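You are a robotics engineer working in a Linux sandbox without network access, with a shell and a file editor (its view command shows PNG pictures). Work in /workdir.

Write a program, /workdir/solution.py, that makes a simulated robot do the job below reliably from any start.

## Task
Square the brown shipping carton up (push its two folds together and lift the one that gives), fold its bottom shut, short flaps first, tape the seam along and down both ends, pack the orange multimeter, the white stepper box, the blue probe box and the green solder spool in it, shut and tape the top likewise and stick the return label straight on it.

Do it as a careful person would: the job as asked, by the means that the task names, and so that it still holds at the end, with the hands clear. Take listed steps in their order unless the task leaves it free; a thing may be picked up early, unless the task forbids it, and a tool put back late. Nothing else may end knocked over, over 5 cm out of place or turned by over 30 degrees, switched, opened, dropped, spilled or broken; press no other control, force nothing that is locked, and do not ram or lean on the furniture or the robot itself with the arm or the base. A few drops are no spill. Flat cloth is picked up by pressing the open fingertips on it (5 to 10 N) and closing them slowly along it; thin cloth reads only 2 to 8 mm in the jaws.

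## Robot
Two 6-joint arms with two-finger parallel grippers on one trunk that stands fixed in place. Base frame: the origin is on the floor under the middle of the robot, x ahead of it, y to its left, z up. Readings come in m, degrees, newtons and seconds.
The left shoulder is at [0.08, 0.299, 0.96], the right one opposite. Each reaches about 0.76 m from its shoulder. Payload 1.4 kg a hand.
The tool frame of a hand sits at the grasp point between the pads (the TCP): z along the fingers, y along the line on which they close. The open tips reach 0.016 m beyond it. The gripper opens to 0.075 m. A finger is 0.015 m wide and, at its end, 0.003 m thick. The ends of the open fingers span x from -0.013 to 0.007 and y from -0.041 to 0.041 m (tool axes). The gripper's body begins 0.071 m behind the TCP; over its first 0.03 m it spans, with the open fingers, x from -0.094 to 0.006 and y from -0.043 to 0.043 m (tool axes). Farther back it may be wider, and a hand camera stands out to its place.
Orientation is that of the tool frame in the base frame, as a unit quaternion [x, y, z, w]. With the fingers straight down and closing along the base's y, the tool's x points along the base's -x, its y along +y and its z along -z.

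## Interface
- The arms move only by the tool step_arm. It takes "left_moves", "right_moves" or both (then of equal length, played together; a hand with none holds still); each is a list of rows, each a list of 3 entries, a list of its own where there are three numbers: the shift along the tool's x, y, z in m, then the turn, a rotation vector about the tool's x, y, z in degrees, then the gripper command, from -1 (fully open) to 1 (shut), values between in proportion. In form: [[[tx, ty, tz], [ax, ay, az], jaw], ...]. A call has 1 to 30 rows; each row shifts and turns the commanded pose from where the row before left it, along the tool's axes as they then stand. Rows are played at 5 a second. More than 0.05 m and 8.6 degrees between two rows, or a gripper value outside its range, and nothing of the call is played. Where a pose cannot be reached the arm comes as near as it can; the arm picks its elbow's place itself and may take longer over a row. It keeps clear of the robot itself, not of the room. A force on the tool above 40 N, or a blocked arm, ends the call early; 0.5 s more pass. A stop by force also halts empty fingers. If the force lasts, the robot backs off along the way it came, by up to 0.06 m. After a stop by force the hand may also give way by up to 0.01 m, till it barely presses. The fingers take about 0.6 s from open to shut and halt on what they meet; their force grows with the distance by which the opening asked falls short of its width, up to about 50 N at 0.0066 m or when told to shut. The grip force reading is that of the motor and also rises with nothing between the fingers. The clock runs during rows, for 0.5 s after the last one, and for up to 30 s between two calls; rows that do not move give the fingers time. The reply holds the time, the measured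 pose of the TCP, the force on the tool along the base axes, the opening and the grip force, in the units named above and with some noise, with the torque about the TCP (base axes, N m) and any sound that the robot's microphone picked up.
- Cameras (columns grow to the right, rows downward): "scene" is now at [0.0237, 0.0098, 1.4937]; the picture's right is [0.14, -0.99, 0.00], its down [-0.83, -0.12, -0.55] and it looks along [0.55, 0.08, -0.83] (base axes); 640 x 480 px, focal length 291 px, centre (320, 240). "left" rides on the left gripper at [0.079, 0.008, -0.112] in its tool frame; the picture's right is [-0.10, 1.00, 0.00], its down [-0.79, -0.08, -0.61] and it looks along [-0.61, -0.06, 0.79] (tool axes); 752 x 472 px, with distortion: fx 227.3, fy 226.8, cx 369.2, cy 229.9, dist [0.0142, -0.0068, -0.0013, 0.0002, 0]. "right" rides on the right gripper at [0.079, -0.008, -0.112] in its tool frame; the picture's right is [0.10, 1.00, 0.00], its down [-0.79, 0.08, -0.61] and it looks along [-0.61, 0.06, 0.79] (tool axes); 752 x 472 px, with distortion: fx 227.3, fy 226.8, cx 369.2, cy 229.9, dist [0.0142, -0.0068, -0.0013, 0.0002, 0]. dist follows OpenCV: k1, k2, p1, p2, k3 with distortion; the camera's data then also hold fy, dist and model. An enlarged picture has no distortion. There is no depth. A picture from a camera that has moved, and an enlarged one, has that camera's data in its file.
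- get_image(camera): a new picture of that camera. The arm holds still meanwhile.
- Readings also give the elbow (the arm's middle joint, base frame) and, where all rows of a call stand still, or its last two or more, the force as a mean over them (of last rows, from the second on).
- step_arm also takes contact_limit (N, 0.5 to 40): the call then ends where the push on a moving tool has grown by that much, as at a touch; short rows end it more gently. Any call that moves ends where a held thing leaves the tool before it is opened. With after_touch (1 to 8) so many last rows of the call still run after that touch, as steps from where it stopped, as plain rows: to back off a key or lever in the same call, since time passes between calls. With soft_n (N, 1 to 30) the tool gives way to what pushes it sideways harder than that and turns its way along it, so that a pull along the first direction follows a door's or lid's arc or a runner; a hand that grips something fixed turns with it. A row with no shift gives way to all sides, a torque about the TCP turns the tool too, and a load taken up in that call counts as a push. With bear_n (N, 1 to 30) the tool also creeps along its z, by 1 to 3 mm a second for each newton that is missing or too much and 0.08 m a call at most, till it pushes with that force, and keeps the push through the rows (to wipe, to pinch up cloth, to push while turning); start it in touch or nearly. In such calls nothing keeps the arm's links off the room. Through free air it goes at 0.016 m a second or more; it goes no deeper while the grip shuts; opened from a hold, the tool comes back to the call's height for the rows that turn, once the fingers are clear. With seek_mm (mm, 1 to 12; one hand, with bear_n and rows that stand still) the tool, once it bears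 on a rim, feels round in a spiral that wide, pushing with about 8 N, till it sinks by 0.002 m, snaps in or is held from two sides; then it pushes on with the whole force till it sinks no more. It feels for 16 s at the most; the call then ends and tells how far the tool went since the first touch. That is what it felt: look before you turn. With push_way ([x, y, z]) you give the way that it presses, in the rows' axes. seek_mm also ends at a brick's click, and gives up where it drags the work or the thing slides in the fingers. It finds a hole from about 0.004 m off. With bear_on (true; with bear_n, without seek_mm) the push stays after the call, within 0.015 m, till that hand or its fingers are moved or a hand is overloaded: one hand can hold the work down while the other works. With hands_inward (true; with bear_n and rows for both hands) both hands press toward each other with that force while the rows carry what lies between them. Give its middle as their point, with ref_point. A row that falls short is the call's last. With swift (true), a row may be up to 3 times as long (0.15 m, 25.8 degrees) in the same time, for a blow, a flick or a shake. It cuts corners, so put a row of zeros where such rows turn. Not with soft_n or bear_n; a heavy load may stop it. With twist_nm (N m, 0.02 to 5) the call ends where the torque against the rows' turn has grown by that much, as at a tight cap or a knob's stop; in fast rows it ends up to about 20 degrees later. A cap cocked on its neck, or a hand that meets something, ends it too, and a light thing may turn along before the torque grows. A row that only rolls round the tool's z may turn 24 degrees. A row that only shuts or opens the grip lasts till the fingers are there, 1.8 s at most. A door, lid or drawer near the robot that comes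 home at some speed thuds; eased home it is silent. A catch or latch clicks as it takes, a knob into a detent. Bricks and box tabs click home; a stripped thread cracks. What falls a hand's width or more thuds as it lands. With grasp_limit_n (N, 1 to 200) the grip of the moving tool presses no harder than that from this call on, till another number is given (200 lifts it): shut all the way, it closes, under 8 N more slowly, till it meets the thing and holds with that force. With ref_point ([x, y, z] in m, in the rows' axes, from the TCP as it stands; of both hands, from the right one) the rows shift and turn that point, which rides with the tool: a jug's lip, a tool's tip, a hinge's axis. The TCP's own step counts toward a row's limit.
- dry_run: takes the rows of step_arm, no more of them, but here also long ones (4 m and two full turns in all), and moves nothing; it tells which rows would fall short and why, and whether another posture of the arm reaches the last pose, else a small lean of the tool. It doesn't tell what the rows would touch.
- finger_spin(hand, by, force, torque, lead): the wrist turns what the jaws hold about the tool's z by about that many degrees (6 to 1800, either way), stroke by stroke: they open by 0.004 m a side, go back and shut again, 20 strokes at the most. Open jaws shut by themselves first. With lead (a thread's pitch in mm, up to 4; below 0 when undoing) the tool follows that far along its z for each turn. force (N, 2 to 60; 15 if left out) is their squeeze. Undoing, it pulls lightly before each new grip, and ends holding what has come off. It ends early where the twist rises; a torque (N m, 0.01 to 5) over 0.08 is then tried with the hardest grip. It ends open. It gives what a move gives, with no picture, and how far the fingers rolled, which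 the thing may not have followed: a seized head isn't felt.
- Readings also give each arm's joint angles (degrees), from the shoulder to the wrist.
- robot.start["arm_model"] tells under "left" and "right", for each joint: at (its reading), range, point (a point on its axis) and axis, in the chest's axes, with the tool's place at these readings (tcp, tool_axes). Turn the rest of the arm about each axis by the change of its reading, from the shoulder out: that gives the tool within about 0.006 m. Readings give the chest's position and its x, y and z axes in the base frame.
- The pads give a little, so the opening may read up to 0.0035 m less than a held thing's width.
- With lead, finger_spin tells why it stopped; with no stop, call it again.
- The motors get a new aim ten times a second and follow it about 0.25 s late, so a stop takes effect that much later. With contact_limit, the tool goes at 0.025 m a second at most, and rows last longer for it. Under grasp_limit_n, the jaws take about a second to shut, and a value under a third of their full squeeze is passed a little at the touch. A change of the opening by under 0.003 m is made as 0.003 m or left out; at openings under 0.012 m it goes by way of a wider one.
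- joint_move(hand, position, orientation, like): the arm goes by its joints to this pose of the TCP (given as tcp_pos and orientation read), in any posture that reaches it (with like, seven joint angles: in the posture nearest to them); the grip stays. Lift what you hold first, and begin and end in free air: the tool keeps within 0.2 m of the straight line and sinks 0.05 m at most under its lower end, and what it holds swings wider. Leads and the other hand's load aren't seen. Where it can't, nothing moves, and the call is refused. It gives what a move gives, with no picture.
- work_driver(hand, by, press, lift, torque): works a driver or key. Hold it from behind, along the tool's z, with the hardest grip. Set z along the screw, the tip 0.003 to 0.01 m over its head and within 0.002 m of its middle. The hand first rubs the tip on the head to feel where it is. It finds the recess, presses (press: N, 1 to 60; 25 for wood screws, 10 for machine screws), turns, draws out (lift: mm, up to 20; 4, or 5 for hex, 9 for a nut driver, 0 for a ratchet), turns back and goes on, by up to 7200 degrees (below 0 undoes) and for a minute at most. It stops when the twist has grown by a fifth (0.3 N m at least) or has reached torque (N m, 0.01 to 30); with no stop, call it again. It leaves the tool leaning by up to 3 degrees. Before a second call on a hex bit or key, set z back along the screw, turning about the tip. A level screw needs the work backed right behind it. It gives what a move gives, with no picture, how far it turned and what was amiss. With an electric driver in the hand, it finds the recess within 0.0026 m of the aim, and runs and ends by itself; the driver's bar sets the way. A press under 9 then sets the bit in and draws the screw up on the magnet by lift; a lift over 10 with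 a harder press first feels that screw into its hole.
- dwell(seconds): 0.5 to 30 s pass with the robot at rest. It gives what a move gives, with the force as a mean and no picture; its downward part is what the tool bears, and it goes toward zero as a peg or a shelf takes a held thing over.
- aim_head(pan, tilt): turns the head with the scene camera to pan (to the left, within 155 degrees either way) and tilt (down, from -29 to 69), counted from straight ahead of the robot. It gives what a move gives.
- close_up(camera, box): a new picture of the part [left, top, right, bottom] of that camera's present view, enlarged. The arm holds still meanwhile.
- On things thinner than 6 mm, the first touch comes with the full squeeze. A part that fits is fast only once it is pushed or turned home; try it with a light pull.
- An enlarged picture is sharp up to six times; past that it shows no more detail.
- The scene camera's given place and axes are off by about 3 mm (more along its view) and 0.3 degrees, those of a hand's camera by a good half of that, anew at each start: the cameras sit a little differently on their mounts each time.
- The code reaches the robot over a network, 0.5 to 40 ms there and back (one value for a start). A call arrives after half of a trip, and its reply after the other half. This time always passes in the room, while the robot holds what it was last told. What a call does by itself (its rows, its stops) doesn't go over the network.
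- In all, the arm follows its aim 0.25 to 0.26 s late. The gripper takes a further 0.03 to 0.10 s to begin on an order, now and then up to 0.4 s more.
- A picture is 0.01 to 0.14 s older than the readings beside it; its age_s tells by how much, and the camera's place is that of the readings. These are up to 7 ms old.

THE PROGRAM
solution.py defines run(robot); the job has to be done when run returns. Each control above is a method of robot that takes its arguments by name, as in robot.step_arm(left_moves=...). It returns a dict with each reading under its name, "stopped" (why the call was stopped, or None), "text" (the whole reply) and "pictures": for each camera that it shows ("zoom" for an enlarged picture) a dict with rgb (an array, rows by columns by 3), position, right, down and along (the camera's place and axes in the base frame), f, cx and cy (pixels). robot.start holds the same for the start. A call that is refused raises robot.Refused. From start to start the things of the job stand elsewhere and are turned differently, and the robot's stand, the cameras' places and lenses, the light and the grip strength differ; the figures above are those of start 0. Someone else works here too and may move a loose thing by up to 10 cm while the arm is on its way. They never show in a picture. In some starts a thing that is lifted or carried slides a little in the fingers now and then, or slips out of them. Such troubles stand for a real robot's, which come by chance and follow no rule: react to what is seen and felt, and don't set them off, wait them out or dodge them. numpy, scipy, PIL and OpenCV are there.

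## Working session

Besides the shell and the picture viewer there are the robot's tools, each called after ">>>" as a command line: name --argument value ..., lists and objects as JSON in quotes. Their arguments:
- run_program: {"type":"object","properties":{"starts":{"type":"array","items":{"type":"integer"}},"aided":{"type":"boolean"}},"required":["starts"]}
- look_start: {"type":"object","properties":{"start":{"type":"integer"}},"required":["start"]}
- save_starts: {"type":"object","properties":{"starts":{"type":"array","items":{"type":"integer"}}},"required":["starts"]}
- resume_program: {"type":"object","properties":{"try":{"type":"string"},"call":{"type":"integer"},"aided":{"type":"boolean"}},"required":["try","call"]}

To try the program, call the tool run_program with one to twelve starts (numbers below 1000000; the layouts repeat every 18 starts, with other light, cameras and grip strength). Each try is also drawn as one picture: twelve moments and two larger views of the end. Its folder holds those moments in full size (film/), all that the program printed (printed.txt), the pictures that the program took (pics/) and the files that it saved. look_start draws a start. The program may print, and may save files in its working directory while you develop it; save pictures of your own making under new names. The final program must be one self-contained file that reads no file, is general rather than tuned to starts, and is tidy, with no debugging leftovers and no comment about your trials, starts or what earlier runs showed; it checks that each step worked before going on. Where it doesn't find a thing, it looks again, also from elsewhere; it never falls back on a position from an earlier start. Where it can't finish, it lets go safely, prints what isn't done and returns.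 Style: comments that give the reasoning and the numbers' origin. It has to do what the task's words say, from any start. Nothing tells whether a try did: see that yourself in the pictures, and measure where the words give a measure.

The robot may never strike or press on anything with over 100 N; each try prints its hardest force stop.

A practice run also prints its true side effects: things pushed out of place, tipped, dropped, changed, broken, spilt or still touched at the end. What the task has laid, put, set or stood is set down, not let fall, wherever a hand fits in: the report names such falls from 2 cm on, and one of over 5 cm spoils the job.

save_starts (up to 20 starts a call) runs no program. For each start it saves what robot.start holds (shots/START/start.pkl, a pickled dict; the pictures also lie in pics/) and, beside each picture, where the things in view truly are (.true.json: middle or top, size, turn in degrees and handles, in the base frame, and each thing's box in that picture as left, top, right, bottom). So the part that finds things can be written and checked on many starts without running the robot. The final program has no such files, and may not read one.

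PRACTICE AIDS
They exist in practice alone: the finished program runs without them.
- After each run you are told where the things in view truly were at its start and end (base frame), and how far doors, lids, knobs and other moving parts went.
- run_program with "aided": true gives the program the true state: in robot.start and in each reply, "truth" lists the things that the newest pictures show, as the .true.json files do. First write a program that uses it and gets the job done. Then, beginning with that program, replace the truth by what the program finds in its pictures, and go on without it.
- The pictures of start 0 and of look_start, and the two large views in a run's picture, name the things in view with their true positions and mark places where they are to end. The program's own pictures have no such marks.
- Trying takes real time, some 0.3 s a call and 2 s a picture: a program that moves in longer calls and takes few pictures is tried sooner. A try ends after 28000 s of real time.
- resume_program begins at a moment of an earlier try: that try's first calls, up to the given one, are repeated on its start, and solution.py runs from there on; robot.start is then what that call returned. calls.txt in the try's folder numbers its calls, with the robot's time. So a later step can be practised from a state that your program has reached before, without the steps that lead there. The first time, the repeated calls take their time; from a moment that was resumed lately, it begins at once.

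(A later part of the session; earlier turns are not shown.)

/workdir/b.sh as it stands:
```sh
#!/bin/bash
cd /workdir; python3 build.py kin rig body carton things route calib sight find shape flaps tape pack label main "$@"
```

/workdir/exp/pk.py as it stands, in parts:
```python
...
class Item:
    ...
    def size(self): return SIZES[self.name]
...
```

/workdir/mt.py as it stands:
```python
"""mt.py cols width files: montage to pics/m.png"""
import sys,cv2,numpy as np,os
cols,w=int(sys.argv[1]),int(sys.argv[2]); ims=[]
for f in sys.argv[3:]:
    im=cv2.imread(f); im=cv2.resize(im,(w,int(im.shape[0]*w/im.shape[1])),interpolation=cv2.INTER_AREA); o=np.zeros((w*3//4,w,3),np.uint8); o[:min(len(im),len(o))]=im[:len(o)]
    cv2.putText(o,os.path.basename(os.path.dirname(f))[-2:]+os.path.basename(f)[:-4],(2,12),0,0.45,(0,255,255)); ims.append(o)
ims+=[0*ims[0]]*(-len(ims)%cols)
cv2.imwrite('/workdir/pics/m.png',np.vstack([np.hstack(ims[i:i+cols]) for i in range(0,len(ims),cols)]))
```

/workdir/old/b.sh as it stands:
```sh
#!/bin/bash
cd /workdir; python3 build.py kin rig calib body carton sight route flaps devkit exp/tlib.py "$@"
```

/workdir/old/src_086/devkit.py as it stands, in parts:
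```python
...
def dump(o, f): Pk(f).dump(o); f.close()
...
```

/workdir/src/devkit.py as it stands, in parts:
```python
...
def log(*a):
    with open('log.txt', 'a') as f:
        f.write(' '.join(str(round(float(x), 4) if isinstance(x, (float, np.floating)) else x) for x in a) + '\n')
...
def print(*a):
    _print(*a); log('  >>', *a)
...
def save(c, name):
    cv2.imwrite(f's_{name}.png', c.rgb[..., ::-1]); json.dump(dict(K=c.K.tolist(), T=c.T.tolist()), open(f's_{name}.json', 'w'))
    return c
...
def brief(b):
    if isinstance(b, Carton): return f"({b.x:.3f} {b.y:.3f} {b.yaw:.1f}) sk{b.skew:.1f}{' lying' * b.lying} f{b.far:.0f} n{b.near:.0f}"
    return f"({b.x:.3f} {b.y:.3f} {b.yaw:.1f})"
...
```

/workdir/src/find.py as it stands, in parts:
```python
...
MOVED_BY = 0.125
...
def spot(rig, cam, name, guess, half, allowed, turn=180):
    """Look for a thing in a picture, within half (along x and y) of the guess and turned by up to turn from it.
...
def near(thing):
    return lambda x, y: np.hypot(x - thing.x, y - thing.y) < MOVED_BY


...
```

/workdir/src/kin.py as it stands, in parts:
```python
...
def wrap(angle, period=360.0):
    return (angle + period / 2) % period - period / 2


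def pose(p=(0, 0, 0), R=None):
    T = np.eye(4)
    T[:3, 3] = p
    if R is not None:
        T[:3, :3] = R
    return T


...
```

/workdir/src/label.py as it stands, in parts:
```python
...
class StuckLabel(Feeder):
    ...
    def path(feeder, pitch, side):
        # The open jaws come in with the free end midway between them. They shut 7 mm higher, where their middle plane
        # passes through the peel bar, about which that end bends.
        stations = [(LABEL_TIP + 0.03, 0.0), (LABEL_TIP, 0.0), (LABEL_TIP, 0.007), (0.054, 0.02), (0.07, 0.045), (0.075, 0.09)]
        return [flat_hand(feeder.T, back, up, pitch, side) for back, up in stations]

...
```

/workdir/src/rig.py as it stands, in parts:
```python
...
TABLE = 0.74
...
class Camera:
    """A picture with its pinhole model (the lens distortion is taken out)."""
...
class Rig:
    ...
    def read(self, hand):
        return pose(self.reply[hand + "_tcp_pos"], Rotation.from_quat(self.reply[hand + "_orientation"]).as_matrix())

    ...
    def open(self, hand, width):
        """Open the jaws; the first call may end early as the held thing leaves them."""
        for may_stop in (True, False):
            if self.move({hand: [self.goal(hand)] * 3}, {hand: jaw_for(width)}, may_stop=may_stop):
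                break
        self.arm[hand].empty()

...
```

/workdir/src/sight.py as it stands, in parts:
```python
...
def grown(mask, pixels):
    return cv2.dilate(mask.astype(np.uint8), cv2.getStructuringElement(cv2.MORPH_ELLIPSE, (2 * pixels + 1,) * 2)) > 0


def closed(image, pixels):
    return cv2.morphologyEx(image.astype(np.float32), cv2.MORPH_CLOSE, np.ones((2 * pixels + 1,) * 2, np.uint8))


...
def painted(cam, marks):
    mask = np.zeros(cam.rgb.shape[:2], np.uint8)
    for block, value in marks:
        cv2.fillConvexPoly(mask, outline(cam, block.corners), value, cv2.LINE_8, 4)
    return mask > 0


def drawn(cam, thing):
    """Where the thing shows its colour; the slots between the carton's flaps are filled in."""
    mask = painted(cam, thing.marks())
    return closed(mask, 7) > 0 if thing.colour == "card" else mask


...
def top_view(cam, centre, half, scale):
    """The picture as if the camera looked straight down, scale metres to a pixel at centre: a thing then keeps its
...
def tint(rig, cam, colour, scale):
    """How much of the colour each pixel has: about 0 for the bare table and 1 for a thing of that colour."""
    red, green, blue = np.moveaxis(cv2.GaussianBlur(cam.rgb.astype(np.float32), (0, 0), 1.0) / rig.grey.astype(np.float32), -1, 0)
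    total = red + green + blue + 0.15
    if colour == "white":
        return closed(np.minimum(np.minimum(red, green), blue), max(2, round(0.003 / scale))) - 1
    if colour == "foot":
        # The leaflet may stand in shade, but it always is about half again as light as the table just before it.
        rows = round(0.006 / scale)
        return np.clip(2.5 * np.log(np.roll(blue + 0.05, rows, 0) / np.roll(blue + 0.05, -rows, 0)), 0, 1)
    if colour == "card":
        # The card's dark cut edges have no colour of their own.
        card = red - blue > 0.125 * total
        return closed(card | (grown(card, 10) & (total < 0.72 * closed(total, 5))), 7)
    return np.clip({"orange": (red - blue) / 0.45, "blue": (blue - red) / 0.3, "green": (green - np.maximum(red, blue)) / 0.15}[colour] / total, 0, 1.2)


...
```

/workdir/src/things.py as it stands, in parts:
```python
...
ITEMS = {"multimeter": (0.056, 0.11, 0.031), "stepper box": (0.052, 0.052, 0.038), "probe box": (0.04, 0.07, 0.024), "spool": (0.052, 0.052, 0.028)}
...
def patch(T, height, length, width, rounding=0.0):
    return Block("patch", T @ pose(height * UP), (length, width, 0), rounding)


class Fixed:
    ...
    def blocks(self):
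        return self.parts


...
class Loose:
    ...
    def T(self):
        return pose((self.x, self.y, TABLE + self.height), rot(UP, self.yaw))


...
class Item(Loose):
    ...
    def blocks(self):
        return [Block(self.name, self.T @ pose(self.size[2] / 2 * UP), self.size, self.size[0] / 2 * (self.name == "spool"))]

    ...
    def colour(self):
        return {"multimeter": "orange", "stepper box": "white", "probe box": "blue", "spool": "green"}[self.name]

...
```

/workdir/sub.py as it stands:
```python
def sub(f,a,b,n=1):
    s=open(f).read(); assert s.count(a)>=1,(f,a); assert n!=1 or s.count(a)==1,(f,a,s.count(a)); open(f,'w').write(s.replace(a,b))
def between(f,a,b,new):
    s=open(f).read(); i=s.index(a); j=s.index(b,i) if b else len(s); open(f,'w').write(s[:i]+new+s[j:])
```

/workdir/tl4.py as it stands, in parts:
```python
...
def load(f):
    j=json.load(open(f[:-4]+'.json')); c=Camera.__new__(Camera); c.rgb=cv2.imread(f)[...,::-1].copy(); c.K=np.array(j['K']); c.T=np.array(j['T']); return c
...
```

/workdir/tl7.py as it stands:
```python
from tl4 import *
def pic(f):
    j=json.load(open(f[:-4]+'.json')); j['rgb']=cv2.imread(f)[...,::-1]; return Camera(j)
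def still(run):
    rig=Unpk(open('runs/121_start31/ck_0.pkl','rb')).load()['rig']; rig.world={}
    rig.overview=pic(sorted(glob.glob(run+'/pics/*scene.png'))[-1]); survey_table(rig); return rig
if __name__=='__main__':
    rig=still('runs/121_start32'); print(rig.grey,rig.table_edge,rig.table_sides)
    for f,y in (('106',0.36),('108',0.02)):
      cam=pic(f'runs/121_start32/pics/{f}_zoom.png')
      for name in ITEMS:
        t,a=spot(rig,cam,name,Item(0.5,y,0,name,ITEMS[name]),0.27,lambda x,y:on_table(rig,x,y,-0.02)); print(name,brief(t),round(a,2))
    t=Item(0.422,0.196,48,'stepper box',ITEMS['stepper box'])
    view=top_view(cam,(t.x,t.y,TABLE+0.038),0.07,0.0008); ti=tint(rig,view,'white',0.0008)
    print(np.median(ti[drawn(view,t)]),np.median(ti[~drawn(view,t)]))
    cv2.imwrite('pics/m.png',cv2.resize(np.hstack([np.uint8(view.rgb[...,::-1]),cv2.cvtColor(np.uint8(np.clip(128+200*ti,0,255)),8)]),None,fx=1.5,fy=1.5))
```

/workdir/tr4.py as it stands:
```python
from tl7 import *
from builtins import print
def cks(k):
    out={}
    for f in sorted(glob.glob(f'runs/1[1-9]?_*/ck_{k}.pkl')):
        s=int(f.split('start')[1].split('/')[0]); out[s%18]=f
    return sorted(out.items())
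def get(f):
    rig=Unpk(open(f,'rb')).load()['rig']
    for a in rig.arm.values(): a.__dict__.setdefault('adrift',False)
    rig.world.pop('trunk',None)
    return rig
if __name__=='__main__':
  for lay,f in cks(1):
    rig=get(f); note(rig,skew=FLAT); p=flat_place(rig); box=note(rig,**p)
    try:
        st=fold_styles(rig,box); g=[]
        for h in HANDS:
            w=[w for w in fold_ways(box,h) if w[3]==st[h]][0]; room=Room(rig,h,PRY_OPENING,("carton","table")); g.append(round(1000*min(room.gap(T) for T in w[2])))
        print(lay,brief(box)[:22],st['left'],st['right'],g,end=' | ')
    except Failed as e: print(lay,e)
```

```bash
cd /workdir && sed -n '/== 9/,/== 13/p' runs/138_start42/log.txt | cut -c1-250; head -1 runs/138_start42/log.txt | cut -c1-420; ls runs/138_start42/s_0[56]* | grep png | tr '\n' ' '
```

```text
== 9 pack the multimeter [call 484 t 1090]
     (0.439 -0.018 -37.4) sk3.3 f0 n0 | [0.503, -0.055, 0.787] y-127 t90 
== 10 pack the stepper box [call 539 t 1203]
  >> mishap: the stepper box cannot be reached
    at mishap [566] l: p[0.242 0.56  1.07 ] miss[1.4 0.2 9.6] F[5. 4. 4.] w0.0295 r: p[ 0.232 -0.554  1.063] miss[-8.3  6.   2.6] F[ 0. -0.  0.] w0.0749
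     [0.498, 0.045, 0.787] y-53 t90 
     (0.442 -0.014 -36.4) sk3.3 f0 n0 | [0.5, -0.046, 0.787] y-128 t90 
== 11 pack the probe box [call 632 t 1390]
  >> mishap: the probe box is nowhere to be seen
    at mishap [660] l: p[0.243 0.561 1.069] miss[2.9 1.5 9.4] F[6. 5. 4.] w0.075 r: p[ 0.237 -0.559  1.061] miss[-2.9  1.   1.5] F[ 4. -3.  2.] w0.0749
     [0.5, -0.046, 0.787] y-128 t90 
     (0.436 -0.010 -37.7) sk3.3 f0 n0 | [0.5, -0.046, 0.787] y-128 t90 
== 12 pack the spool [call 716 t 1620]
     (0.434 -0.012 37.5) sk3.3 f0 n0 | [0.494, 0.045, 0.788] y-53 t90 
== 13 fold the top's short flaps [call 774 t 1736]
found {'leaflet': '(0.660 -0.010 -0.0)', 'carton': '(0.487 -0.010 0.4) sk-88.0 lying f0 n0', 'gun': '(0.426 -0.350 10.1)', 'feeder': '(0.596 0.301 -0.1)', 'multimeter': '(0.467 0.258 -0.4)', 'stepper box': '(0.347 0.405 -1.9)', 'probe box': '(0.331 0.299 -9.8)', 'spool': '(0.532 -0.460 0.0)'} edge 0.296
runs/138_start42/s_0527_heldhand_multimeter.png runs/138_start42/s_0539_step9.png runs/138_start42/s_0567_mishap.png runs/138_start42/s_0616_heldhand_stepper.png runs/138_start42/s_0632_step10.png runs/138_start42/s_0661_mishap.png 
```

```bash
cd /workdir && ls runs/138_start42/pics | head -3; ls runs/138_start42/pics | wc -l; sed -n '540,548p;633,650p' runs/138_start42/calls.txt | tr '\n' ';'
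```

```text
000_left.json
000_left.png
000_right.json
560
540 1203.2 s close_up;541 1203.8 s close_up;542 1204.2 s close_up;543 1204.4 s close_up;544 1204.9 s close_up;545 1205.3 s close_up;546 1205.7 s close_up;547 1217.6 s step_arm;548 1218.5 s step_arm;633 1390.0 s close_up;634 1390.4 s close_up;635 1390.9 s close_up;636 1391.2 s close_up;637 1391.8 s close_up;638 1392.6 s close_up;639 1400.2 s step_arm;640 1400.3 s get_image;641 1407.0 s step_arm;642 1417.9 s step_arm;643 1418.6 s step_arm;644 1418.7 s get_image;645 1430.3 s step_arm;646 1431.1 s step_arm;647 1437.6 s step_arm;648 1437.7 s get_image;649 1444.7 s step_arm;650 1455.8 s step_arm;
```

```bash
cd /workdir && python3 - <<'EOF'
import glob,json
L=[l.split() for l in open('runs/138_start42/calls.txt')]
k=0; m={}
pics=sorted(glob.glob('runs/138_start42/pics/*.png'))
print(pics[:6], pics[-1], L[0], sum(l[-1] in('close_up','get_image') for l in L))
print({k:v for k,v in json.load(open(pics[150].replace('.png','.json'))).items() if k in('t','time','age_s','call')}, json.load(open(pics[150].replace('.png','.json'))).keys())
n=0
for l in L:
    if l[-1] in('close_up','get_image'):
        n+=1
        if l[0] in ('540','542','543','633','635','640'): print(l[0],n)
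EOF
```

```text
['runs/138_start42/pics/000_left.png', 'runs/138_start42/pics/000_right.png', 'runs/138_start42/pics/000_scene.png', 'runs/138_start42/pics/004_scene.png', 'runs/138_start42/pics/005_zoom.png', 'runs/138_start42/pics/006_zoom.png'] runs/138_start42/pics/998_right.png ['1', '1.3', 's', 'joint_move'] 277
{'age_s': 0.028} dict_keys(['position', 'right', 'down', 'along', 'f', 'cx', 'cy', 'age_s'])
540 144
542 146
543 147
633 171
635 173
640 177
```

```bash
cd /workdir/runs/138_start42/pics && python3 ../../../mt.py 3 600 540_zoom.png 633_zoom.png 640_left.png 2>&1; ls -la pics/m.png ../../../pics/m.png 2>&1 | cut -c1-100
```

```text
[ WARN:0@0.010] global loadsave.cpp:275 findDecoder imread_('540_zoom.png'): can't open/read file: check file path/integrity
Traceback (most recent call last):
  File "/workdir/runs/138_start42/pics/../../../mt.py", line 5, in <module>
    im=cv2.imread(f); im=cv2.resize(im,(w,int(im.shape[0]*w/im.shape[1])),interpolation=cv2.INTER_AREA); o=np.zeros((w*3//4,w,3),np.uint8); o[:min(len(im),len(o))]=im[:len(o)]
                                              ^^^^^^^^
AttributeError: 'NoneType' object has no attribute 'shape'
ls: cannot access 'pics/m.png': No such file or directory
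-rw-r--r-- 1 agent agent 1783332 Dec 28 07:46 ../../../pics/m.png
```

```bash
cd /workdir && ls runs/138_start42/pics | grep "^5[34]\|^6[34]" | grep png | tr '\n' ' '
```

```text
533_zoom.png 534_zoom.png 535_zoom.png 536_zoom.png 537_zoom.png 538_zoom.png 541_zoom.png 630_zoom.png 633_zoom.png 642_zoom.png 648_zoom.png 
```

```bash
cd /workdir && python3 - <<'EOF'
import glob,os
pics=sorted(glob.glob('runs/138_start42/pics/*.png'),key=lambda f:int(os.path.basename(f).split('_')[0]))
f=[pics[n+2] for n in (144,146,171,173,177,178)]; print(f)
os.system('python3 mt.py 3 600 '+' '.join(f))
EOF
```

```text
['runs/138_start42/pics/592_zoom.png', 'runs/138_start42/pics/594_zoom.png', 'runs/138_start42/pics/687_zoom.png', 'runs/138_start42/pics/689_zoom.png', 'runs/138_start42/pics/694_left.png', 'runs/138_start42/pics/699_left.png']
```

View /workdir/pics/m.png

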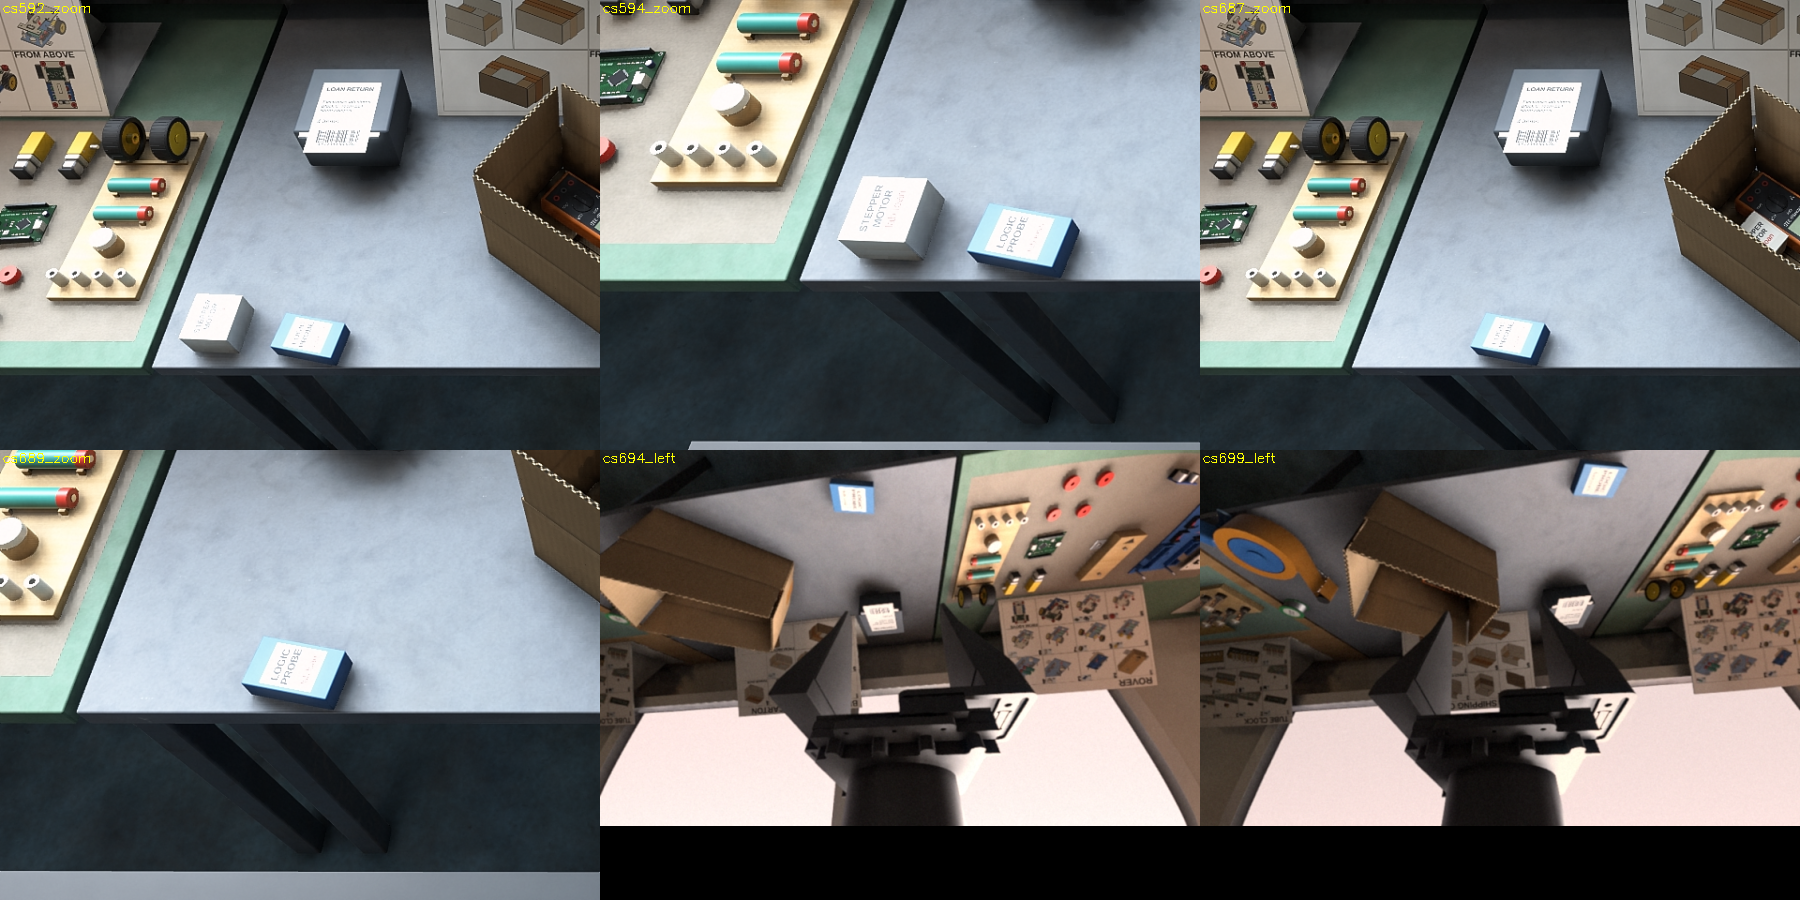

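```bash
cd /workdir && sed -n 1,108p src/things.py | sed -n '/^ITEMS/,/^class Gun/p' | head -50; cat > ts7.py <<'EOF'
from tr4 import *
import json
from PIL import Image
def cam_of(rig,f):
    d=json.load(open(f.replace('.png','.json'))); d['rgb']=np.array(Image.open(f).convert('RGB')); cam=Camera(d)
    cam.T=pose(rig.offset)@cam.T@rig.head_mount; return cam
if __name__=='__main__':
  tiles=[]
  for ck,f,name in ((10,'592','stepper box'),(10,'594','stepper box'),(11,'687','probe box'),(11,'689','probe box')):
    rig=get(f'runs/138_start42/ck_{ck}.pkl'); cam=cam_of(rig,f'runs/138_start42/pics/{f}_zoom.png'); g=rig.world[name]
    t,a=spot(rig,cam,name,g,MOVED_BY,near(g))
    view=top_view(cam,(g.x,g.y,TABLE+g.size[2]),0.07,0.0008); T=tint(rig,view,g.colour,0.0008); sh=drawn(view,g)
    print(f,name,brief(g),brief(t),round(a,2),'in',np.median(T[sh]).round(2),'out',np.median(T[grown(sh,14)&~sh]).round(2),rig.grey, np.median(view.rgb[sh],0), np.median(view.rgb[grown(sh,14)&~sh],0))
    im=np.dstack([np.clip(T*200,0,255)]*3).astype(np.uint8); im[sh^(cv2.erode(np.uint8(sh),None)>0)]=(255,0,0); tiles.append(np.vstack([view.rgb.astype(np.uint8),im]))
  Image.fromarray(np.hstack(tiles)).resize((1050,525)).save('pics/m.png')
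EOF
./b.sh devkit; python3 ts7.py
```

```text
ITEMS = {"multimeter": (0.056, 0.11, 0.031), "stepper box": (0.052, 0.052, 0.038), "probe box": (0.04, 0.07, 0.024), "spool": (0.052, 0.052, 0.028)}
LABEL_LENGTH, LABEL_WIDTH, FEEDER_HEIGHT = 0.114, 0.076, 0.075
# The tape gun's frame is in the middle of its handle: x towards the roller, z along the roller's axis.
HANDLE_WIDTH, ROLLER, ROLLER_RADIUS = 0.022, vec(0.229, -0.033, 0), 0.012
ROLL, ROLL_RADIUS = vec(0.123, 0.027, 0), 0.054


def patch(T, height, length, width, rounding=0.0):
    return Block("patch", T @ pose(height * UP), (length, width, 0), rounding)


class Fixed:
    def __init__(self, *blocks):
        self.parts = list(blocks)

    def blocks(self):
        return self.parts


@dataclass
class Loose:
    """A thing that lies on the table. Its marks, painted in their order, show where it has its colour (1) or not (0)."""
    x: float
    y: float
    yaw: float
    height = 0.0

    @property
    def T(self):
        return pose((self.x, self.y, TABLE + self.height), rot(UP, self.yaw))


@dataclass
class Item(Loose):
    name: str = ""
    size: tuple = ()

    def blocks(self):
        return [Block(self.name, self.T @ pose(self.size[2] / 2 * UP), self.size, self.size[0] / 2 * (self.name == "spool"))]

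    @property
    def colour(self):
        return {"multimeter": "orange", "stepper box": "white", "probe box": "blue", "spool": "green"}[self.name]

    @property
    def turns(self):
        """It looks the same when turned by this much."""
        return {"multimeter": 180, "stepper box": 90, "probe box": 180, "spool": 0}[self.name]

    def marks(self):
592 stepper box (0.347 0.405 -1.9) (0.322 0.494 2.5) 0.12 in 1.26 out 1.01 [ 86.577  94.406 110.988] [254.618 251.469 250.625] [193.331 208.123 222.18 ]
594 stepper box (0.347 0.405 -1.9) (0.322 0.493 3.4) 0.11 in 1.26 out 1.01 [ 86.577  94.406 110.988] [254.686 251.375 250.464] [193.    207.578 222.125]
687 probe box (0.331 0.299 -9.8) (0.329 0.297 -9.8) 0.0 in 0.02 out 0.0 [ 86.577  94.406 110.988] [190.071 221.932 239.334] [194.406 210.219 226.225]
689 probe box (0.331 0.299 -9.8) (0.329 0.297 -9.8) 0.0 in 0.02 out 0.0 [ 86.577  94.406 110.988] [189.878 220.508 238.539] [194.336 210.02  225.93 ]
```

View /workdir/pics/m.png

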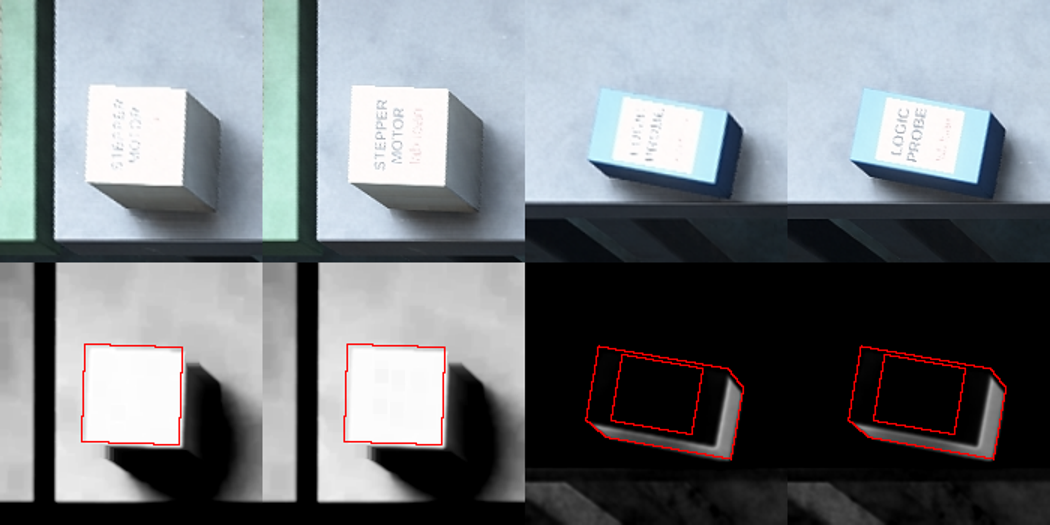

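```bash
cd /workdir && sed -n '/def marks(self):/,/^def apart/p' src/things.py | head -64; ls shots | wc -l; ls runs/138_start42/pics | grep -c true; ls *.py | tr '\n' ' ' | cut -c1-900
```

```text
    def marks(self):
        T, (length, width, height) = self.T, self.size
        if self.name == "multimeter":
            return [(Block("case", T @ pose(0.0135 * UP), (length, width, 0.023), 0.005), 1), (patch(T, 0.027, 0.047, 0.101), 0)]
        if self.name == "probe box":
            return [(self.blocks()[0], 1), (patch(T, height, 0.034, 0.042), 0)]
        if self.name == "spool":
            return [(patch(T, 0.002, length, width, length / 2), 1), (Block("wire", T @ pose(height / 2 * UP), (0.045, 0.045, 0.024), 0.0225), 0),
                    (patch(T, height, length, width, length / 2), 1), (patch(T, height, 0.034, 0.034, 0.017), 0)]
        return [(patch(T, height, length, width), 1)]


class Feeder(Loose):
    """Its frame is in the middle of the label, with x away from the end that juts out."""
    height, colour, turns = FEEDER_HEIGHT, "white", 180

    def marks(self):
        return [(patch(self.T, 0, LABEL_LENGTH, LABEL_WIDTH), 1)]

    def blocks(self):
        # The label comes off on whatever brushes it, so it counts as a centimetre larger all round.
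        return [Block("label", self.T, vec(LABEL_LENGTH, LABEL_WIDTH, 0) + 0.02),
                Block("feeder", self.T @ pose((0.026, 0, -FEEDER_HEIGHT / 2)), (0.118, 0.12, FEEDER_HEIGHT), 0.006)]


def gun_blocks(T):
    return [Block("roll", T @ pose(ROLL), (2 * ROLL_RADIUS, 2 * ROLL_RADIUS, 0.054), ROLL_RADIUS),
            Block("handle", T, (0.125, HANDLE_WIDTH, 0.028)), Block("head", T @ pose((0.21, -0.02, 0)), (0.07, 0.05, 0.056))]


def gun_marks(T):
    roll, handle, _ = gun_blocks(T)
    return [(handle, 1), (roll, 0), (patch(roll.T, 0.025, 0.073, 0.073, 0.0365), 1)]


class Gun(Loose):
    """It lies on the flat of its roll."""
    height, colour, turns = 0.031, "blue", 360

    def marks(self):
        return gun_marks(self.T)

    def blocks(self):
        return gun_blocks(self.T)


class Leaflet(Loose):
    """A board that leans back by 28 degrees; its frame is in the middle of its foot."""
    colour, turns = "foot", 360

    def blocks(self):
        return [Block("leaflet", self.T @ pose(R=rot(LEFT, 28)) @ pose((0.002, 0, 0.15)), (0.004, 0.42, 0.3)), Block("prop", self.T @ pose((0.1, 0, 0.01)), (0.19, 0.42, 0.02))]

    def marks(self):
        return [(patch(self.T, 0, 0.012, 0.42), 1)]


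def apart(thing, blocks):
18
0
boxfit.py build.py crop.py dev.py dry_pack.py e1.py fake.py fitm.py fitm2.py handview.py kin_test.py lay.py match.py mont.py mt.py pd.py pfit.py sfm.py solution.py solution_dry.py stiff.py sub.py t1.py t10.py t11.py t12.py t13.py t14.py t15.py t16.py t17.py t18.py t19.py t2.py t20.py t21.py t22.py t3.py t4.py t5.py t6.py t7.py t8.py t9.py tc1.py tf1.py tf2.py tg1.py tg2.py tg3.py tg4.py tl1.py tl2.py tl3.py tl4.py tl5.py tl6.py tl7.py tl8.py tl9.py tm1.py tm2.py tm3.py tm4.py tm5.py tp1.py tq1.py tq2.py tr1.py tr2.py tr3.py tr4.py truthtab.py ts1.py ts2.py ts3.py ts4.py ts5.py ts6.py ts7.py tt2.py world.py 
```

```bash
cd /workdir && grep -n "tint(" src/*.py | grep -v "^src/sight" | cut -c1-170; cat > ts8.py <<'EOF'
from ts7 import *
import os,pickle,sys
res={}
for run in sorted(glob.glob('runs/1[23]?_*')):
    if not os.path.exists(run+'/ck_0.pkl') or not os.path.exists(run+'/ck_10.pkl'): continue
    pics=sorted(glob.glob(run+'/pics/*.png'),key=lambda f:int(os.path.basename(f).split('_')[0]))
    L=[l.split() for l in open(run+'/calls.txt')]; idx={}; n=0
    for l in L:
        if l[-1] in('close_up','get_image'): n+=1; idx[int(l[0])]=n+2
    calls={int(l.split()[1]):int(l.split('call ')[1].split()[0]) for l in open(run+'/log.txt') if l.startswith('== ') and l[3].isdigit()}
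    for k in (9,):
        rig=get(f'{run}/ck_{k}.pkl')
        for j,side in ((1,1),(2,-1),(3,1)):
            f=pics[idx[calls[k]+j]]
            if 'zoom' not in f: continue
            cam=cam_of(rig,f)
            for name in ((*ITEMS,'gun','feeder') if j<3 else ('multimeter',)):
                g=rig.world.get(name)
                if g is None or g.y*side<0: continue
                t,a=spot(rig,cam,name,g,MOVED_BY,near(g),45 if name in('gun','feeder') else 180)
                res[run[5:],j,name]=(a,np.hypot(t.x-g.x,t.y-g.y),wrap(t.yaw-g.yaw,g.turns or 1e-9))
pickle.dump(res,open(sys.argv[1],'wb'))
for name in (*ITEMS,'gun','feeder'):
    R=sorted((round(v[0],2),round(1000*v[1]),k[0]) for k,v in res.items() if k[2]==name)
    print(name,len(R),'med',np.median([r[0] for r in R]),'shift90',np.percentile([r[1] for r in R],90).round(1),R[:3],max(R,key=lambda r:r[1]))
EOF
timeout 500 python3 ts8.py old.pkl; cat > e1.py <<'EOF'
from sub import *
between('src/sight.py','def tint(','    if colour == "foot"','''def tint(rig, cam, colour, scale):
    """How much of the colour each pixel has: about 0 for the bare table and 1 for a thing of that colour."""
    def light(values):
        # The cameras squeeze their highlights, which pales the colours of things that lie in bright light.
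        return values if colour in ("card", "foot") else -np.log(1 - values / 262)

    red, green, blue = np.moveaxis(light(cv2.GaussianBlur(cam.rgb.astype(np.float32), (0, 0), 1.0)) / light(rig.grey.astype(np.float32)), -1, 0)
    total = red + green + blue + 0.15
    if colour == "white":
        return np.log2(np.maximum(0.5, closed(np.minimum(np.minimum(red, green), blue), max(2, round(0.003 / scale)))))
''')
EOF
python3 e1.py; ./b.sh devkit; timeout 500 python3 ts8.py new.pkl
```

```text
src/find.py:22:        return view, tint(rig, view, thing.colour, scale), ~grown(~known | hidden_by_others(rig, view, name), 3)
src/find.py:163:    return cam, tint(rig, cam, "card", None) > 0, known
src/label.py:80:    label, agrees = refine(cam, tint(rig, cam, "white", 0.0006), known, label, dict(x=0.001, y=0.001, yaw=1.0, droop=2.0), 30)
src/main.py:40:    rig.drawings = grown((tint(rig, rig.overview, "card", None) > 0) & painted(rig.overview, [(leaflet.blocks()[0], 1)]), 1)
src/pack.py:126:    tinted = tint(rig, view, item.colour, 0.001)[painted(view, [(patch(box.T, 0.035 - WALL, 2 * HALF_W, 2 * HALF_L), 1)])]
src/tape.py:46:    seen = closed(tint(rig, cam, "blue", None) > 0.4, 3) > 0
multimeter 24 med 0.88 shift90 0.0 [(0.63, 0, '134_start53'), (0.63, 0, '138_start42'), (0.64, 0, '134_start53')] (0.9, 1, '121_start31')
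stepper box 12 med 1.0 shift90 0.0 [(0.11, 92, '138_start42'), (0.99, 0, '121_start38'), (1.0, 0, '121_start31')] (0.11, 92, '138_start42')
probe box 12 med 0.935 shift90 0.0 [(0.0, 2, '138_start42'), (0.89, 0, '134_start37'), (0.9, 0, '121_start38')] (0.0, 2, '138_start42')
spool 12 med 0.955 shift90 0.0 [(0.91, 0, '138_start43'), (0.92, 0, '134_start37'), (0.92, 0, '134_start50')] (0.91, 0, '138_start43')
gun 12 med 0.865 shift90 0.0 [(0.77, 0, '134_start53'), (0.79, 0, '134_start50'), (0.83, 0, '134_start37')] (0.77, 0, '134_start53')
feeder 12 med 0.96 shift90 0.0 [(0.95, 0, '121_start33'), (0.95, 0, '138_start41'), (0.95, 0, '138_start43')] (0.95, 0, '121_start33')
multimeter 24 med 0.905 shift90 0.0 [(0.63, 0, '138_start42'), (0.68, 0, '134_start53'), (0.72, 0, '134_start53')] (0.73, 1, '138_start42')
stepper box 12 med 1.0 shift90 0.0 [(0.95, 2, '138_start42'), (0.96, 0, '134_start36'), (0.98, 0, '121_start38')] (0.95, 2, '138_start42')
probe box 12 med 0.925 shift90 1.9 [(0.54, 3, '134_start36'), (0.77, 2, '134_start53'), (0.82, 1, '121_start31')] (0.54, 3, '134_start36')
spool 12 med 0.96 shift90 0.0 [(0.93, 0, '138_start42'), (0.94, 0, '134_start37'), (0.94, 0, '134_start50')] (0.93, 0, '138_start42')
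gun 12 med 0.85 shift90 1.0 [(0.46, 4, '134_start53'), (0.72, 1, '134_start50'), (0.77, 0, '134_start37')] (0.46, 4, '134_start53')
feeder 12 med 0.955 shift90 0.0 [(0.93, 0, '121_start38'), (0.95, 0, '121_start33'), (0.95, 0, '134_start36')] (0.93, 0, '121_start38')
```

```bash
cd /workdir && cat > ts9.py <<'EOF'
from ts7 import *
import os
def picture(run,k,j):
    pics=sorted(glob.glob(run+'/pics/*.png'),key=lambda f:int(os.path.basename(f).split('_')[0]))
    L=[l.split() for l in open(run+'/calls.txt')]; idx={}; n=0
    for l in L:
        if l[-1] in('close_up','get_image'): n+=1; idx[int(l[0])]=n+2
    calls={int(l.split()[1]):int(l.split('call ')[1].split()[0]) for l in open(run+'/log.txt') if l.startswith('== ') and l[3].isdigit()}
    return pics[idx[calls[k]+j]]
tiles=[]
for run,j,name in (('134_start53',2,'gun'),('134_start36',1,'probe box'),('138_start42',1,'probe box'),('138_start42',1,'multimeter'),('134_start53',1,'multimeter')):
    run='runs/'+run; rig=get(run+'/ck_9.pkl'); cam=cam_of(rig,picture(run,9,j)); g=rig.world[name]
    view=top_view(cam,(g.x,g.y,TABLE+0.03),0.18 if name=='gun' else 0.07,0.0008); T=tint(rig,view,g.colour,0.0008); sh=drawn(view,g)
    print(name,rig.grey.round(),np.median(view.rgb[grown(sh,14)&~sh],0).round(),np.median(T[sh]).round(2),np.median(T[grown(sh,14)&~sh]).round(2))
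    im=np.dstack([np.clip(T*200,0,255)]*3).astype(np.uint8); im[sh^(cv2.erode(np.uint8(sh),None)>0)]=(255,0,0); tiles.append(cv2.resize(np.vstack([view.rgb.astype(np.uint8),im]),(280,560)))
Image.fromarray(np.hstack(tiles)).save('pics/m.png')
EOF
python3 ts9.py
```

```text
gun [ 87.  99. 113.] [107. 117.  77.] 1.04 0.0
probe box [69. 80. 88.] [ 96. 109. 117.] 0.58 0.0
probe box [ 87.  94. 111.] [190. 206. 222.] 0.46 0.0
multimeter [ 87.  94. 111.] [155. 162. 172.] 0.99 0.11
multimeter [ 87.  99. 113.] [134. 149. 163.] 1.0 0.01
```

View /workdir/pics/m.png

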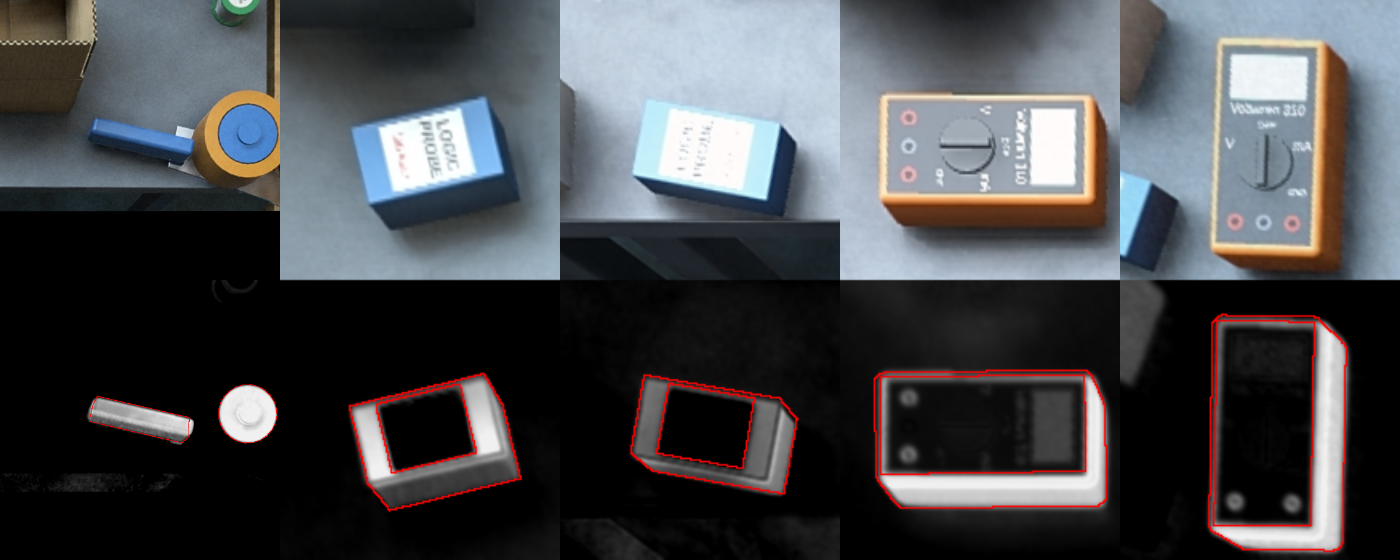

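```bash
cd /workdir && cat > e1.py <<'EOF'
from sub import *
sub('src/sight.py','''    return np.clip({"orange": (red - blue) / 0.45, "blue": (blue - red) / 0.3, "green": (green - np.maximum(red, blue)) / 0.15}[colour] / total, 0, 1.2)''',
'''    # Capped so that a thing's lit top counts little more than its shaded sides.
    return np.clip({"orange": (red - blue) / 0.38, "blue": (blue - red) / 0.18, "green": (green - np.maximum(red, blue)) / 0.15}[colour] / total, 0, 1)''')
sub('src/tape.py','"blue", None) > 0.4','"blue", None) > 0.65')
EOF
python3 e1.py; ./b.sh devkit; timeout 500 python3 ts8.py new.pkl; sed -n 1,157p src/label.py
```

```text
multimeter 24 med 0.91 shift90 1.0 [(0.72, 1, '138_start42'), (0.77, 0, '134_start53'), (0.79, 1, '138_start42')] (0.72, 1, '138_start42')
stepper box 12 med 1.0 shift90 0.0 [(0.95, 2, '138_start42'), (0.96, 0, '134_start36'), (0.98, 0, '121_start38')] (0.95, 2, '138_start42')
probe box 12 med 0.935 shift90 1.9 [(0.54, 3, '134_start36'), (0.77, 2, '134_start53'), (0.88, 0, '121_start31')] (0.54, 3, '134_start36')
spool 12 med 0.95 shift90 0.0 [(0.9, 0, '138_start42'), (0.92, 0, '134_start37'), (0.92, 0, '134_start50')] (0.9, 0, '138_start42')
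gun 12 med 0.91 shift90 0.0 [(0.84, 1, '134_start50'), (0.86, 0, '134_start53'), (0.88, 0, '121_start33')] (0.84, 1, '134_start50')
feeder 12 med 0.955 shift90 0.0 [(0.93, 0, '121_start38'), (0.95, 0, '121_start33'), (0.95, 0, '134_start36')] (0.93, 0, '121_start38')
from pack import *

# The fingertips take 13 mm of the label's free end; on the carton its middle lies this far to the far side of the seam.
LABEL_TIP, LABEL_OFFSET = 0.044, 0.032
# A level hand is beyond the wrist's range, and its lower finger would lie on the carton.
LABEL_PITCH = 22
# Where the right hand holds the label down while the left lets go: on the half that has been laid first.
HELD_AT = (0.02, 0.0)


def flat_hand(frame, back, up, pitch, side):
    """Jaws one above the other, pointing along the frame's x and pitched down, their tips back from its origin."""
    R = frame[:3, :3] @ rot(LEFT, pitch) @ axes(AHEAD, side * LEFT)
    return pose(apply(frame, (-back, 0, up)) - R @ vec(-0.0015, 0, 0.016), R)


def label_spot(box):
    return box.T @ pose((LABEL_OFFSET, 0, CARD / 2), rot(UP, -90))


@dataclass
class HeldLabel:
    """The label as it hangs from the fingertips: shifted and turned between them, and drooping mostly near them."""
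    tips: np.ndarray
    x: float = 0.0
    y: float = 0.0
    yaw: float = 0.0
    droop: float = 15.0
    colour = "white"

    @property
    def askew(self):
        return pose((self.x, self.y, 0), rot(UP, self.yaw))

    def marks(self):
        pinched, step = LABEL_LENGTH / 2 - LABEL_TIP, (LABEL_LENGTH / 2 + LABEL_TIP) / 6
        T = self.tips @ pose(R=rot(LEFT, LABEL_PITCH)) @ self.askew
        marks = [(patch(T @ pose(-pinched / 2 * AHEAD), 0, pinched, LABEL_WIDTH), 1)]
        for share in -np.diff(np.linspace(1, 0, 7) ** 3):
            T = T @ pose(R=rot(LEFT, share * self.droop)) @ pose(step * AHEAD)
            marks.append((patch(T @ pose(-step / 2 * AHEAD), 0, step, LABEL_WIDTH), 1))
        return marks


class StuckLabel(Feeder):
    height = WALL + CARD


def take_label(rig):
    """Pinch the end that juts out of the feeder and peel the label off upwards."""
    def path(feeder, pitch, side):
        # The open jaws come in with the free end midway between them. They shut 7 mm higher, where their middle plane
        # passes through the peel bar, about which that end bends.
        stations = [(LABEL_TIP + 0.03, 0.0), (LABEL_TIP, 0.0), (LABEL_TIP, 0.007), (0.054, 0.02), (0.07, 0.045), (0.075, 0.09)]
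        return [flat_hand(feeder.T, back, up, pitch, side) for back, up in stations]

    def before(feeder):
        ways = [(0.5 * (pitch - LABEL_PITCH) + side, "left", path(feeder, pitch, side), (pitch, side)) for pitch, side in product(range(LABEL_PITCH, 44, 3), (-1, 1))]
        chosen.append(best_way(rig, ways, 0.04, skip=("feeder",), enough=(8, 0.012)))
        need(chosen[-1], "the label cannot be reached")
        return shifted(path(feeder, *chosen[-1])[0], 0.02 * UP)

    chosen = []
    find(rig, "feeder")
    poses = path(come_over(rig, "left", "feeder", before, 0.04), *chosen[-1])
    rig.reach({"left": poses[0]}, speed=0.015)
    rig.reach({"left": poses[1:3]}, speed=0.008)
    rig.shut("left")
    rig.move({"left": poses[3:]}, speed=0.006)
    rig.label_side = chosen[-1][1]
    hanging = Block("label", pose((0.004, 0, -0.03), rot(LEFT, 35)), (0.1, LABEL_WIDTH, 0.01))
    rig.arm["left"].hold("label", [hanging], flat_hand(np.eye(4), LABEL_TIP, 0, LABEL_PITCH, rig.label_side))


def see_held_label(rig):
    """Where the label's middle is from where a true grasp would have it."""
    label = HeldLabel(rig.at("left") @ inv(flat_hand(np.eye(4), 0, 0, LABEL_PITCH, rig.label_side)))
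    cam = look_at(rig, label.tips[:3, 3], 0.2)
    known = in_view(rig, cam, loads=False) & ~painted(cam, [(rig.world["leaflet"].blocks()[0], 1)])
    label, agrees = refine(cam, tint(rig, cam, "white", 0.0006), known, label, dict(x=0.001, y=0.001, yaw=1.0, droop=2.0), 30)
    if agrees > 0.8:
        return pose(-LABEL_TIP * AHEAD) @ label.askew @ pose(LABEL_TIP * AHEAD)
    if see_again(rig, "feeder"):
        rig.arm["left"].empty()
        raise Failed("the label has stayed on the feeder")
    return np.eye(4)


def on_label(label, style, place, z):
    """The right hand with its fingertips z above this place of the label."""
    return leaning(label @ pose(R=rot(UP, 90)), apply(label, (*place, z)), *style)


def dabbing_style(rig, label, places):
    ways = [(0.1 * abs(style[0] + 25) + 0.2 * abs(style[1]), "right", [on_label(label, style, place, z) for place in places for z in (0, 0.04)], style)
            for style in product((-25, -15, -35), (-10, -20, 0, -30), (180, 0))]
    style = best_way(rig, ways, skip=("carton",))
    need(style, "the right hand cannot press the label")
    rig.arm["right"].push_at = TIP
    return style


def dab(rig, finger):
    """Press with 6 N at finger(0), coming straight down."""
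    rig.move({"right": [finger(0.025)] * 2}, speed=0.015)
    rig.move({"right": [finger(0.004)] + [finger(0)] * 4}, speed=0.007, push={"right": [NO_PUSH] + [-6 * UP] * 4})


def lay_label(rig):
    """Lower the label until its drooping end sticks, roll the rest down, hold it and draw the finger out."""
    def holding(back, up):
        return flat_hand(aim, back, up, LABEL_PITCH, rig.label_side)

    if rig.arm["left"].held != "label":
        bring_back(rig, 0.05)
        take_label(rig)
    see_carton(rig)
    box = hover(rig, lambda box: {"left": (flat_hand(label_spot(box), 0.027, 0.085, LABEL_PITCH, rig.label_side), 0.0)})
    rig.settle("left")
    # The label may sit askew in the jaws: the hand is put off by as much the other way.
    aim = label_spot(box) @ inv(see_held_label(rig))
    style = dabbing_style(rig, label_spot(box), [HELD_AT])
    # The droop shortens the label by 17 mm, which the hand gives back as it comes down.
    rig.reach({"left": [holding(0.027, 0.085), holding(0.027, 0.068)]}, speed=0.008)
    rig.reach({"left": [holding(0.027, 0.055), holding(0.034, 0.04), holding(0.04, 0.025), holding(LABEL_TIP, 0.007)]}, speed=0.005)
    rig.arm["left"].empty()
    travel(rig, "right", on_label(label_spot(box), style, HELD_AT, 0.04), SHUT)
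    dab(rig, partial(on_label, label_spot(box), style, HELD_AT))
    rig.open("left", 0.006)
    rig.move({"left": [holding(0.06, 0.011), holding(0.08, 0.02)]}, speed=0.004)
    rig.move({"left": holding(0.1, 0.08)})
    park(rig, "left")
    lift_off(rig, "right", 0.06 * UP)
    park(rig, "right")


def see_stuck_label(rig):
    """The label's frame on the carton, and the degrees by which it is off the seam."""
    box = see_carton(rig)
    guess = StuckLabel(*label_spot(box)[:2, 3], box.yaw - 90)
    label, agrees = spot(rig, look_at(rig, guess.T[:3, 3], 0.15), "carton", guess, 0.03, near(guess), 20)
    need(agrees > GOOD_MATCH, "the label is not to be seen on the carton")
    return label.T, label.yaw - guess.yaw


def press_label(rig):
    label, _ = see_stuck_label(rig)
    # Two rows of places a fingertip's width apart, from the end that was laid first so that no fold is trapped.
    places = list(product(np.linspace(0.049, -0.049, 8), (-0.022, 0.022)))
    style = dabbing_style(rig, label, places)
    travel(rig, "right", on_label(label, style, places[0], 0.04), SHUT)
    for place in places:
        dab(rig, partial(on_label, label, style, place))
        lift_off(rig, "right", 0.025 * UP)
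    rig.move({"right": shifted(rig.goal("right"), 0.05 * UP)})
    park(rig, "right")
    print("the label is %.1f degrees off the seam" % abs(see_stuck_label(rig)[1]))
```

```bash
cd /workdir && cat > ts10.py <<'EOF'
exec(open('ts9.py').read().split('tiles=[]')[0])
tiles=[]
for run,j,name in (('134_start36',1,'probe box'),('134_start53',1,'probe box')):
    run='runs/'+run; rig=get(run+'/ck_9.pkl'); cam=cam_of(rig,picture(run,9,j)); g=rig.world[name]
    t,a=spot(rig,cam,name,g,MOVED_BY,near(g)); print(brief(g),brief(t),a)
    view=top_view(cam,(g.x,g.y,TABLE+0.024),0.06,0.0008); T=tint(rig,view,g.colour,0.0008)
    for th in (g,t):
        sh=drawn(view,th); im=np.dstack([np.clip(T*255,0,255)]*3).astype(np.uint8); im[sh^(cv2.erode(np.uint8(sh),None)>0)]=(255,0,0); tiles.append(cv2.resize(im,(300,300),interpolation=0))
Image.fromarray(np.hstack(tiles)).save('pics/m.png')
EOF
python3 ts10.py
```

```text
(0.493 0.325 13.6) (0.496 0.326 11.6) 0.5422313809262843
(0.320 0.503 -19.3) (0.321 0.505 -20.1) 0.7701678333274112
```

View /workdir/pics/m.png

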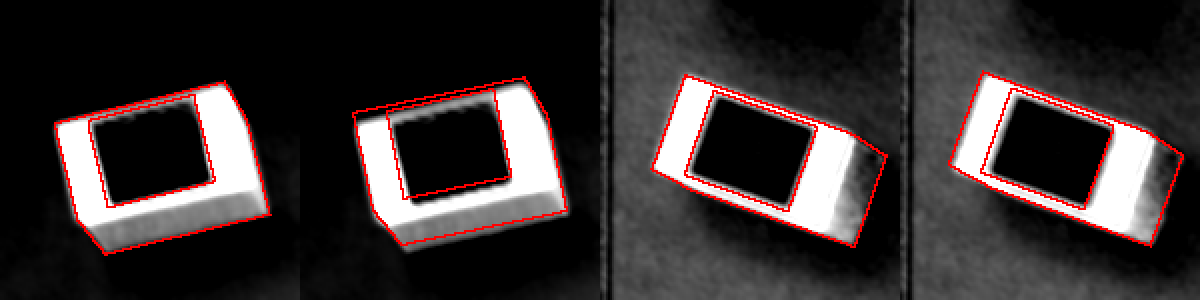

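```bash
cd /workdir && cat > ts10.py <<'EOF'
exec(open('ts9.py').read().split('tiles=[]')[0])
for run in ('134_start36','134_start53','138_start42','138_start43','121_start31'):
    run='runs/'+run; rig=get(run+'/ck_9.pkl'); cam=cam_of(rig,picture(run,9,1)); g=rig.world['probe box']
    view=top_view(cam,(g.x,g.y,TABLE+0.024),0.06,0.0008); sh=drawn(view,g); whole=painted(view,[(g.blocks()[0],1)])
    top=painted(view,[(patch(g.T,0.024,0.04,0.07),1)]); er=lambda m,k=2:~grown(~m,k)
    out=[]
    for m in (er(sh&top),er(whole&~top),grown(whole,14)&~grown(whole,4)):
        v=np.median(view.rgb[m],0); ch=lambda f:(lambda r:round(float((r[2]-r[0])/(r.sum()+0.15)),2))(f(v)/f(rig.grey))
        out.append((v.round().astype(int).tolist(),ch(lambda v:v),ch(lambda v:-np.log(1-v/262)),ch(lambda v:-np.log(1-v/300))))
    print(rig.grey.round(),*out)
EOF
python3 ts10.py
```

```text
[69. 80. 88.] ([124, 180, 236], 0.13, 0.32, 0.25) ([36, 50, 65], 0.11, 0.11, 0.11) ([82, 91, 96], -0.03, -0.03, -0.03)
[ 87.  99. 113.] ([154, 216, 246], 0.07, 0.26, 0.17) ([33, 41, 57], 0.09, 0.08, 0.09) ([145, 166, 185], -0.0, 0.03, 0.02)
[ 87.  94. 111.] ([194, 238, 250], 0.0, 0.16, 0.07) ([31, 49, 75], 0.19, 0.19, 0.19) ([165, 178, 194], -0.03, -0.0, -0.01)
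[54. 57. 58.] ([70, 104, 140], 0.2, 0.26, 0.25) ([16, 27, 40], 0.25, 0.26, 0.26) ([74, 77, 78], -0.01, -0.0, -0.0)
[86. 91. 96.] ([92, 136, 191], 0.19, 0.3, 0.28) ([26, 36, 51], 0.16, 0.17, 0.17) ([81, 92, 102], 0.04, 0.05, 0.04)
```

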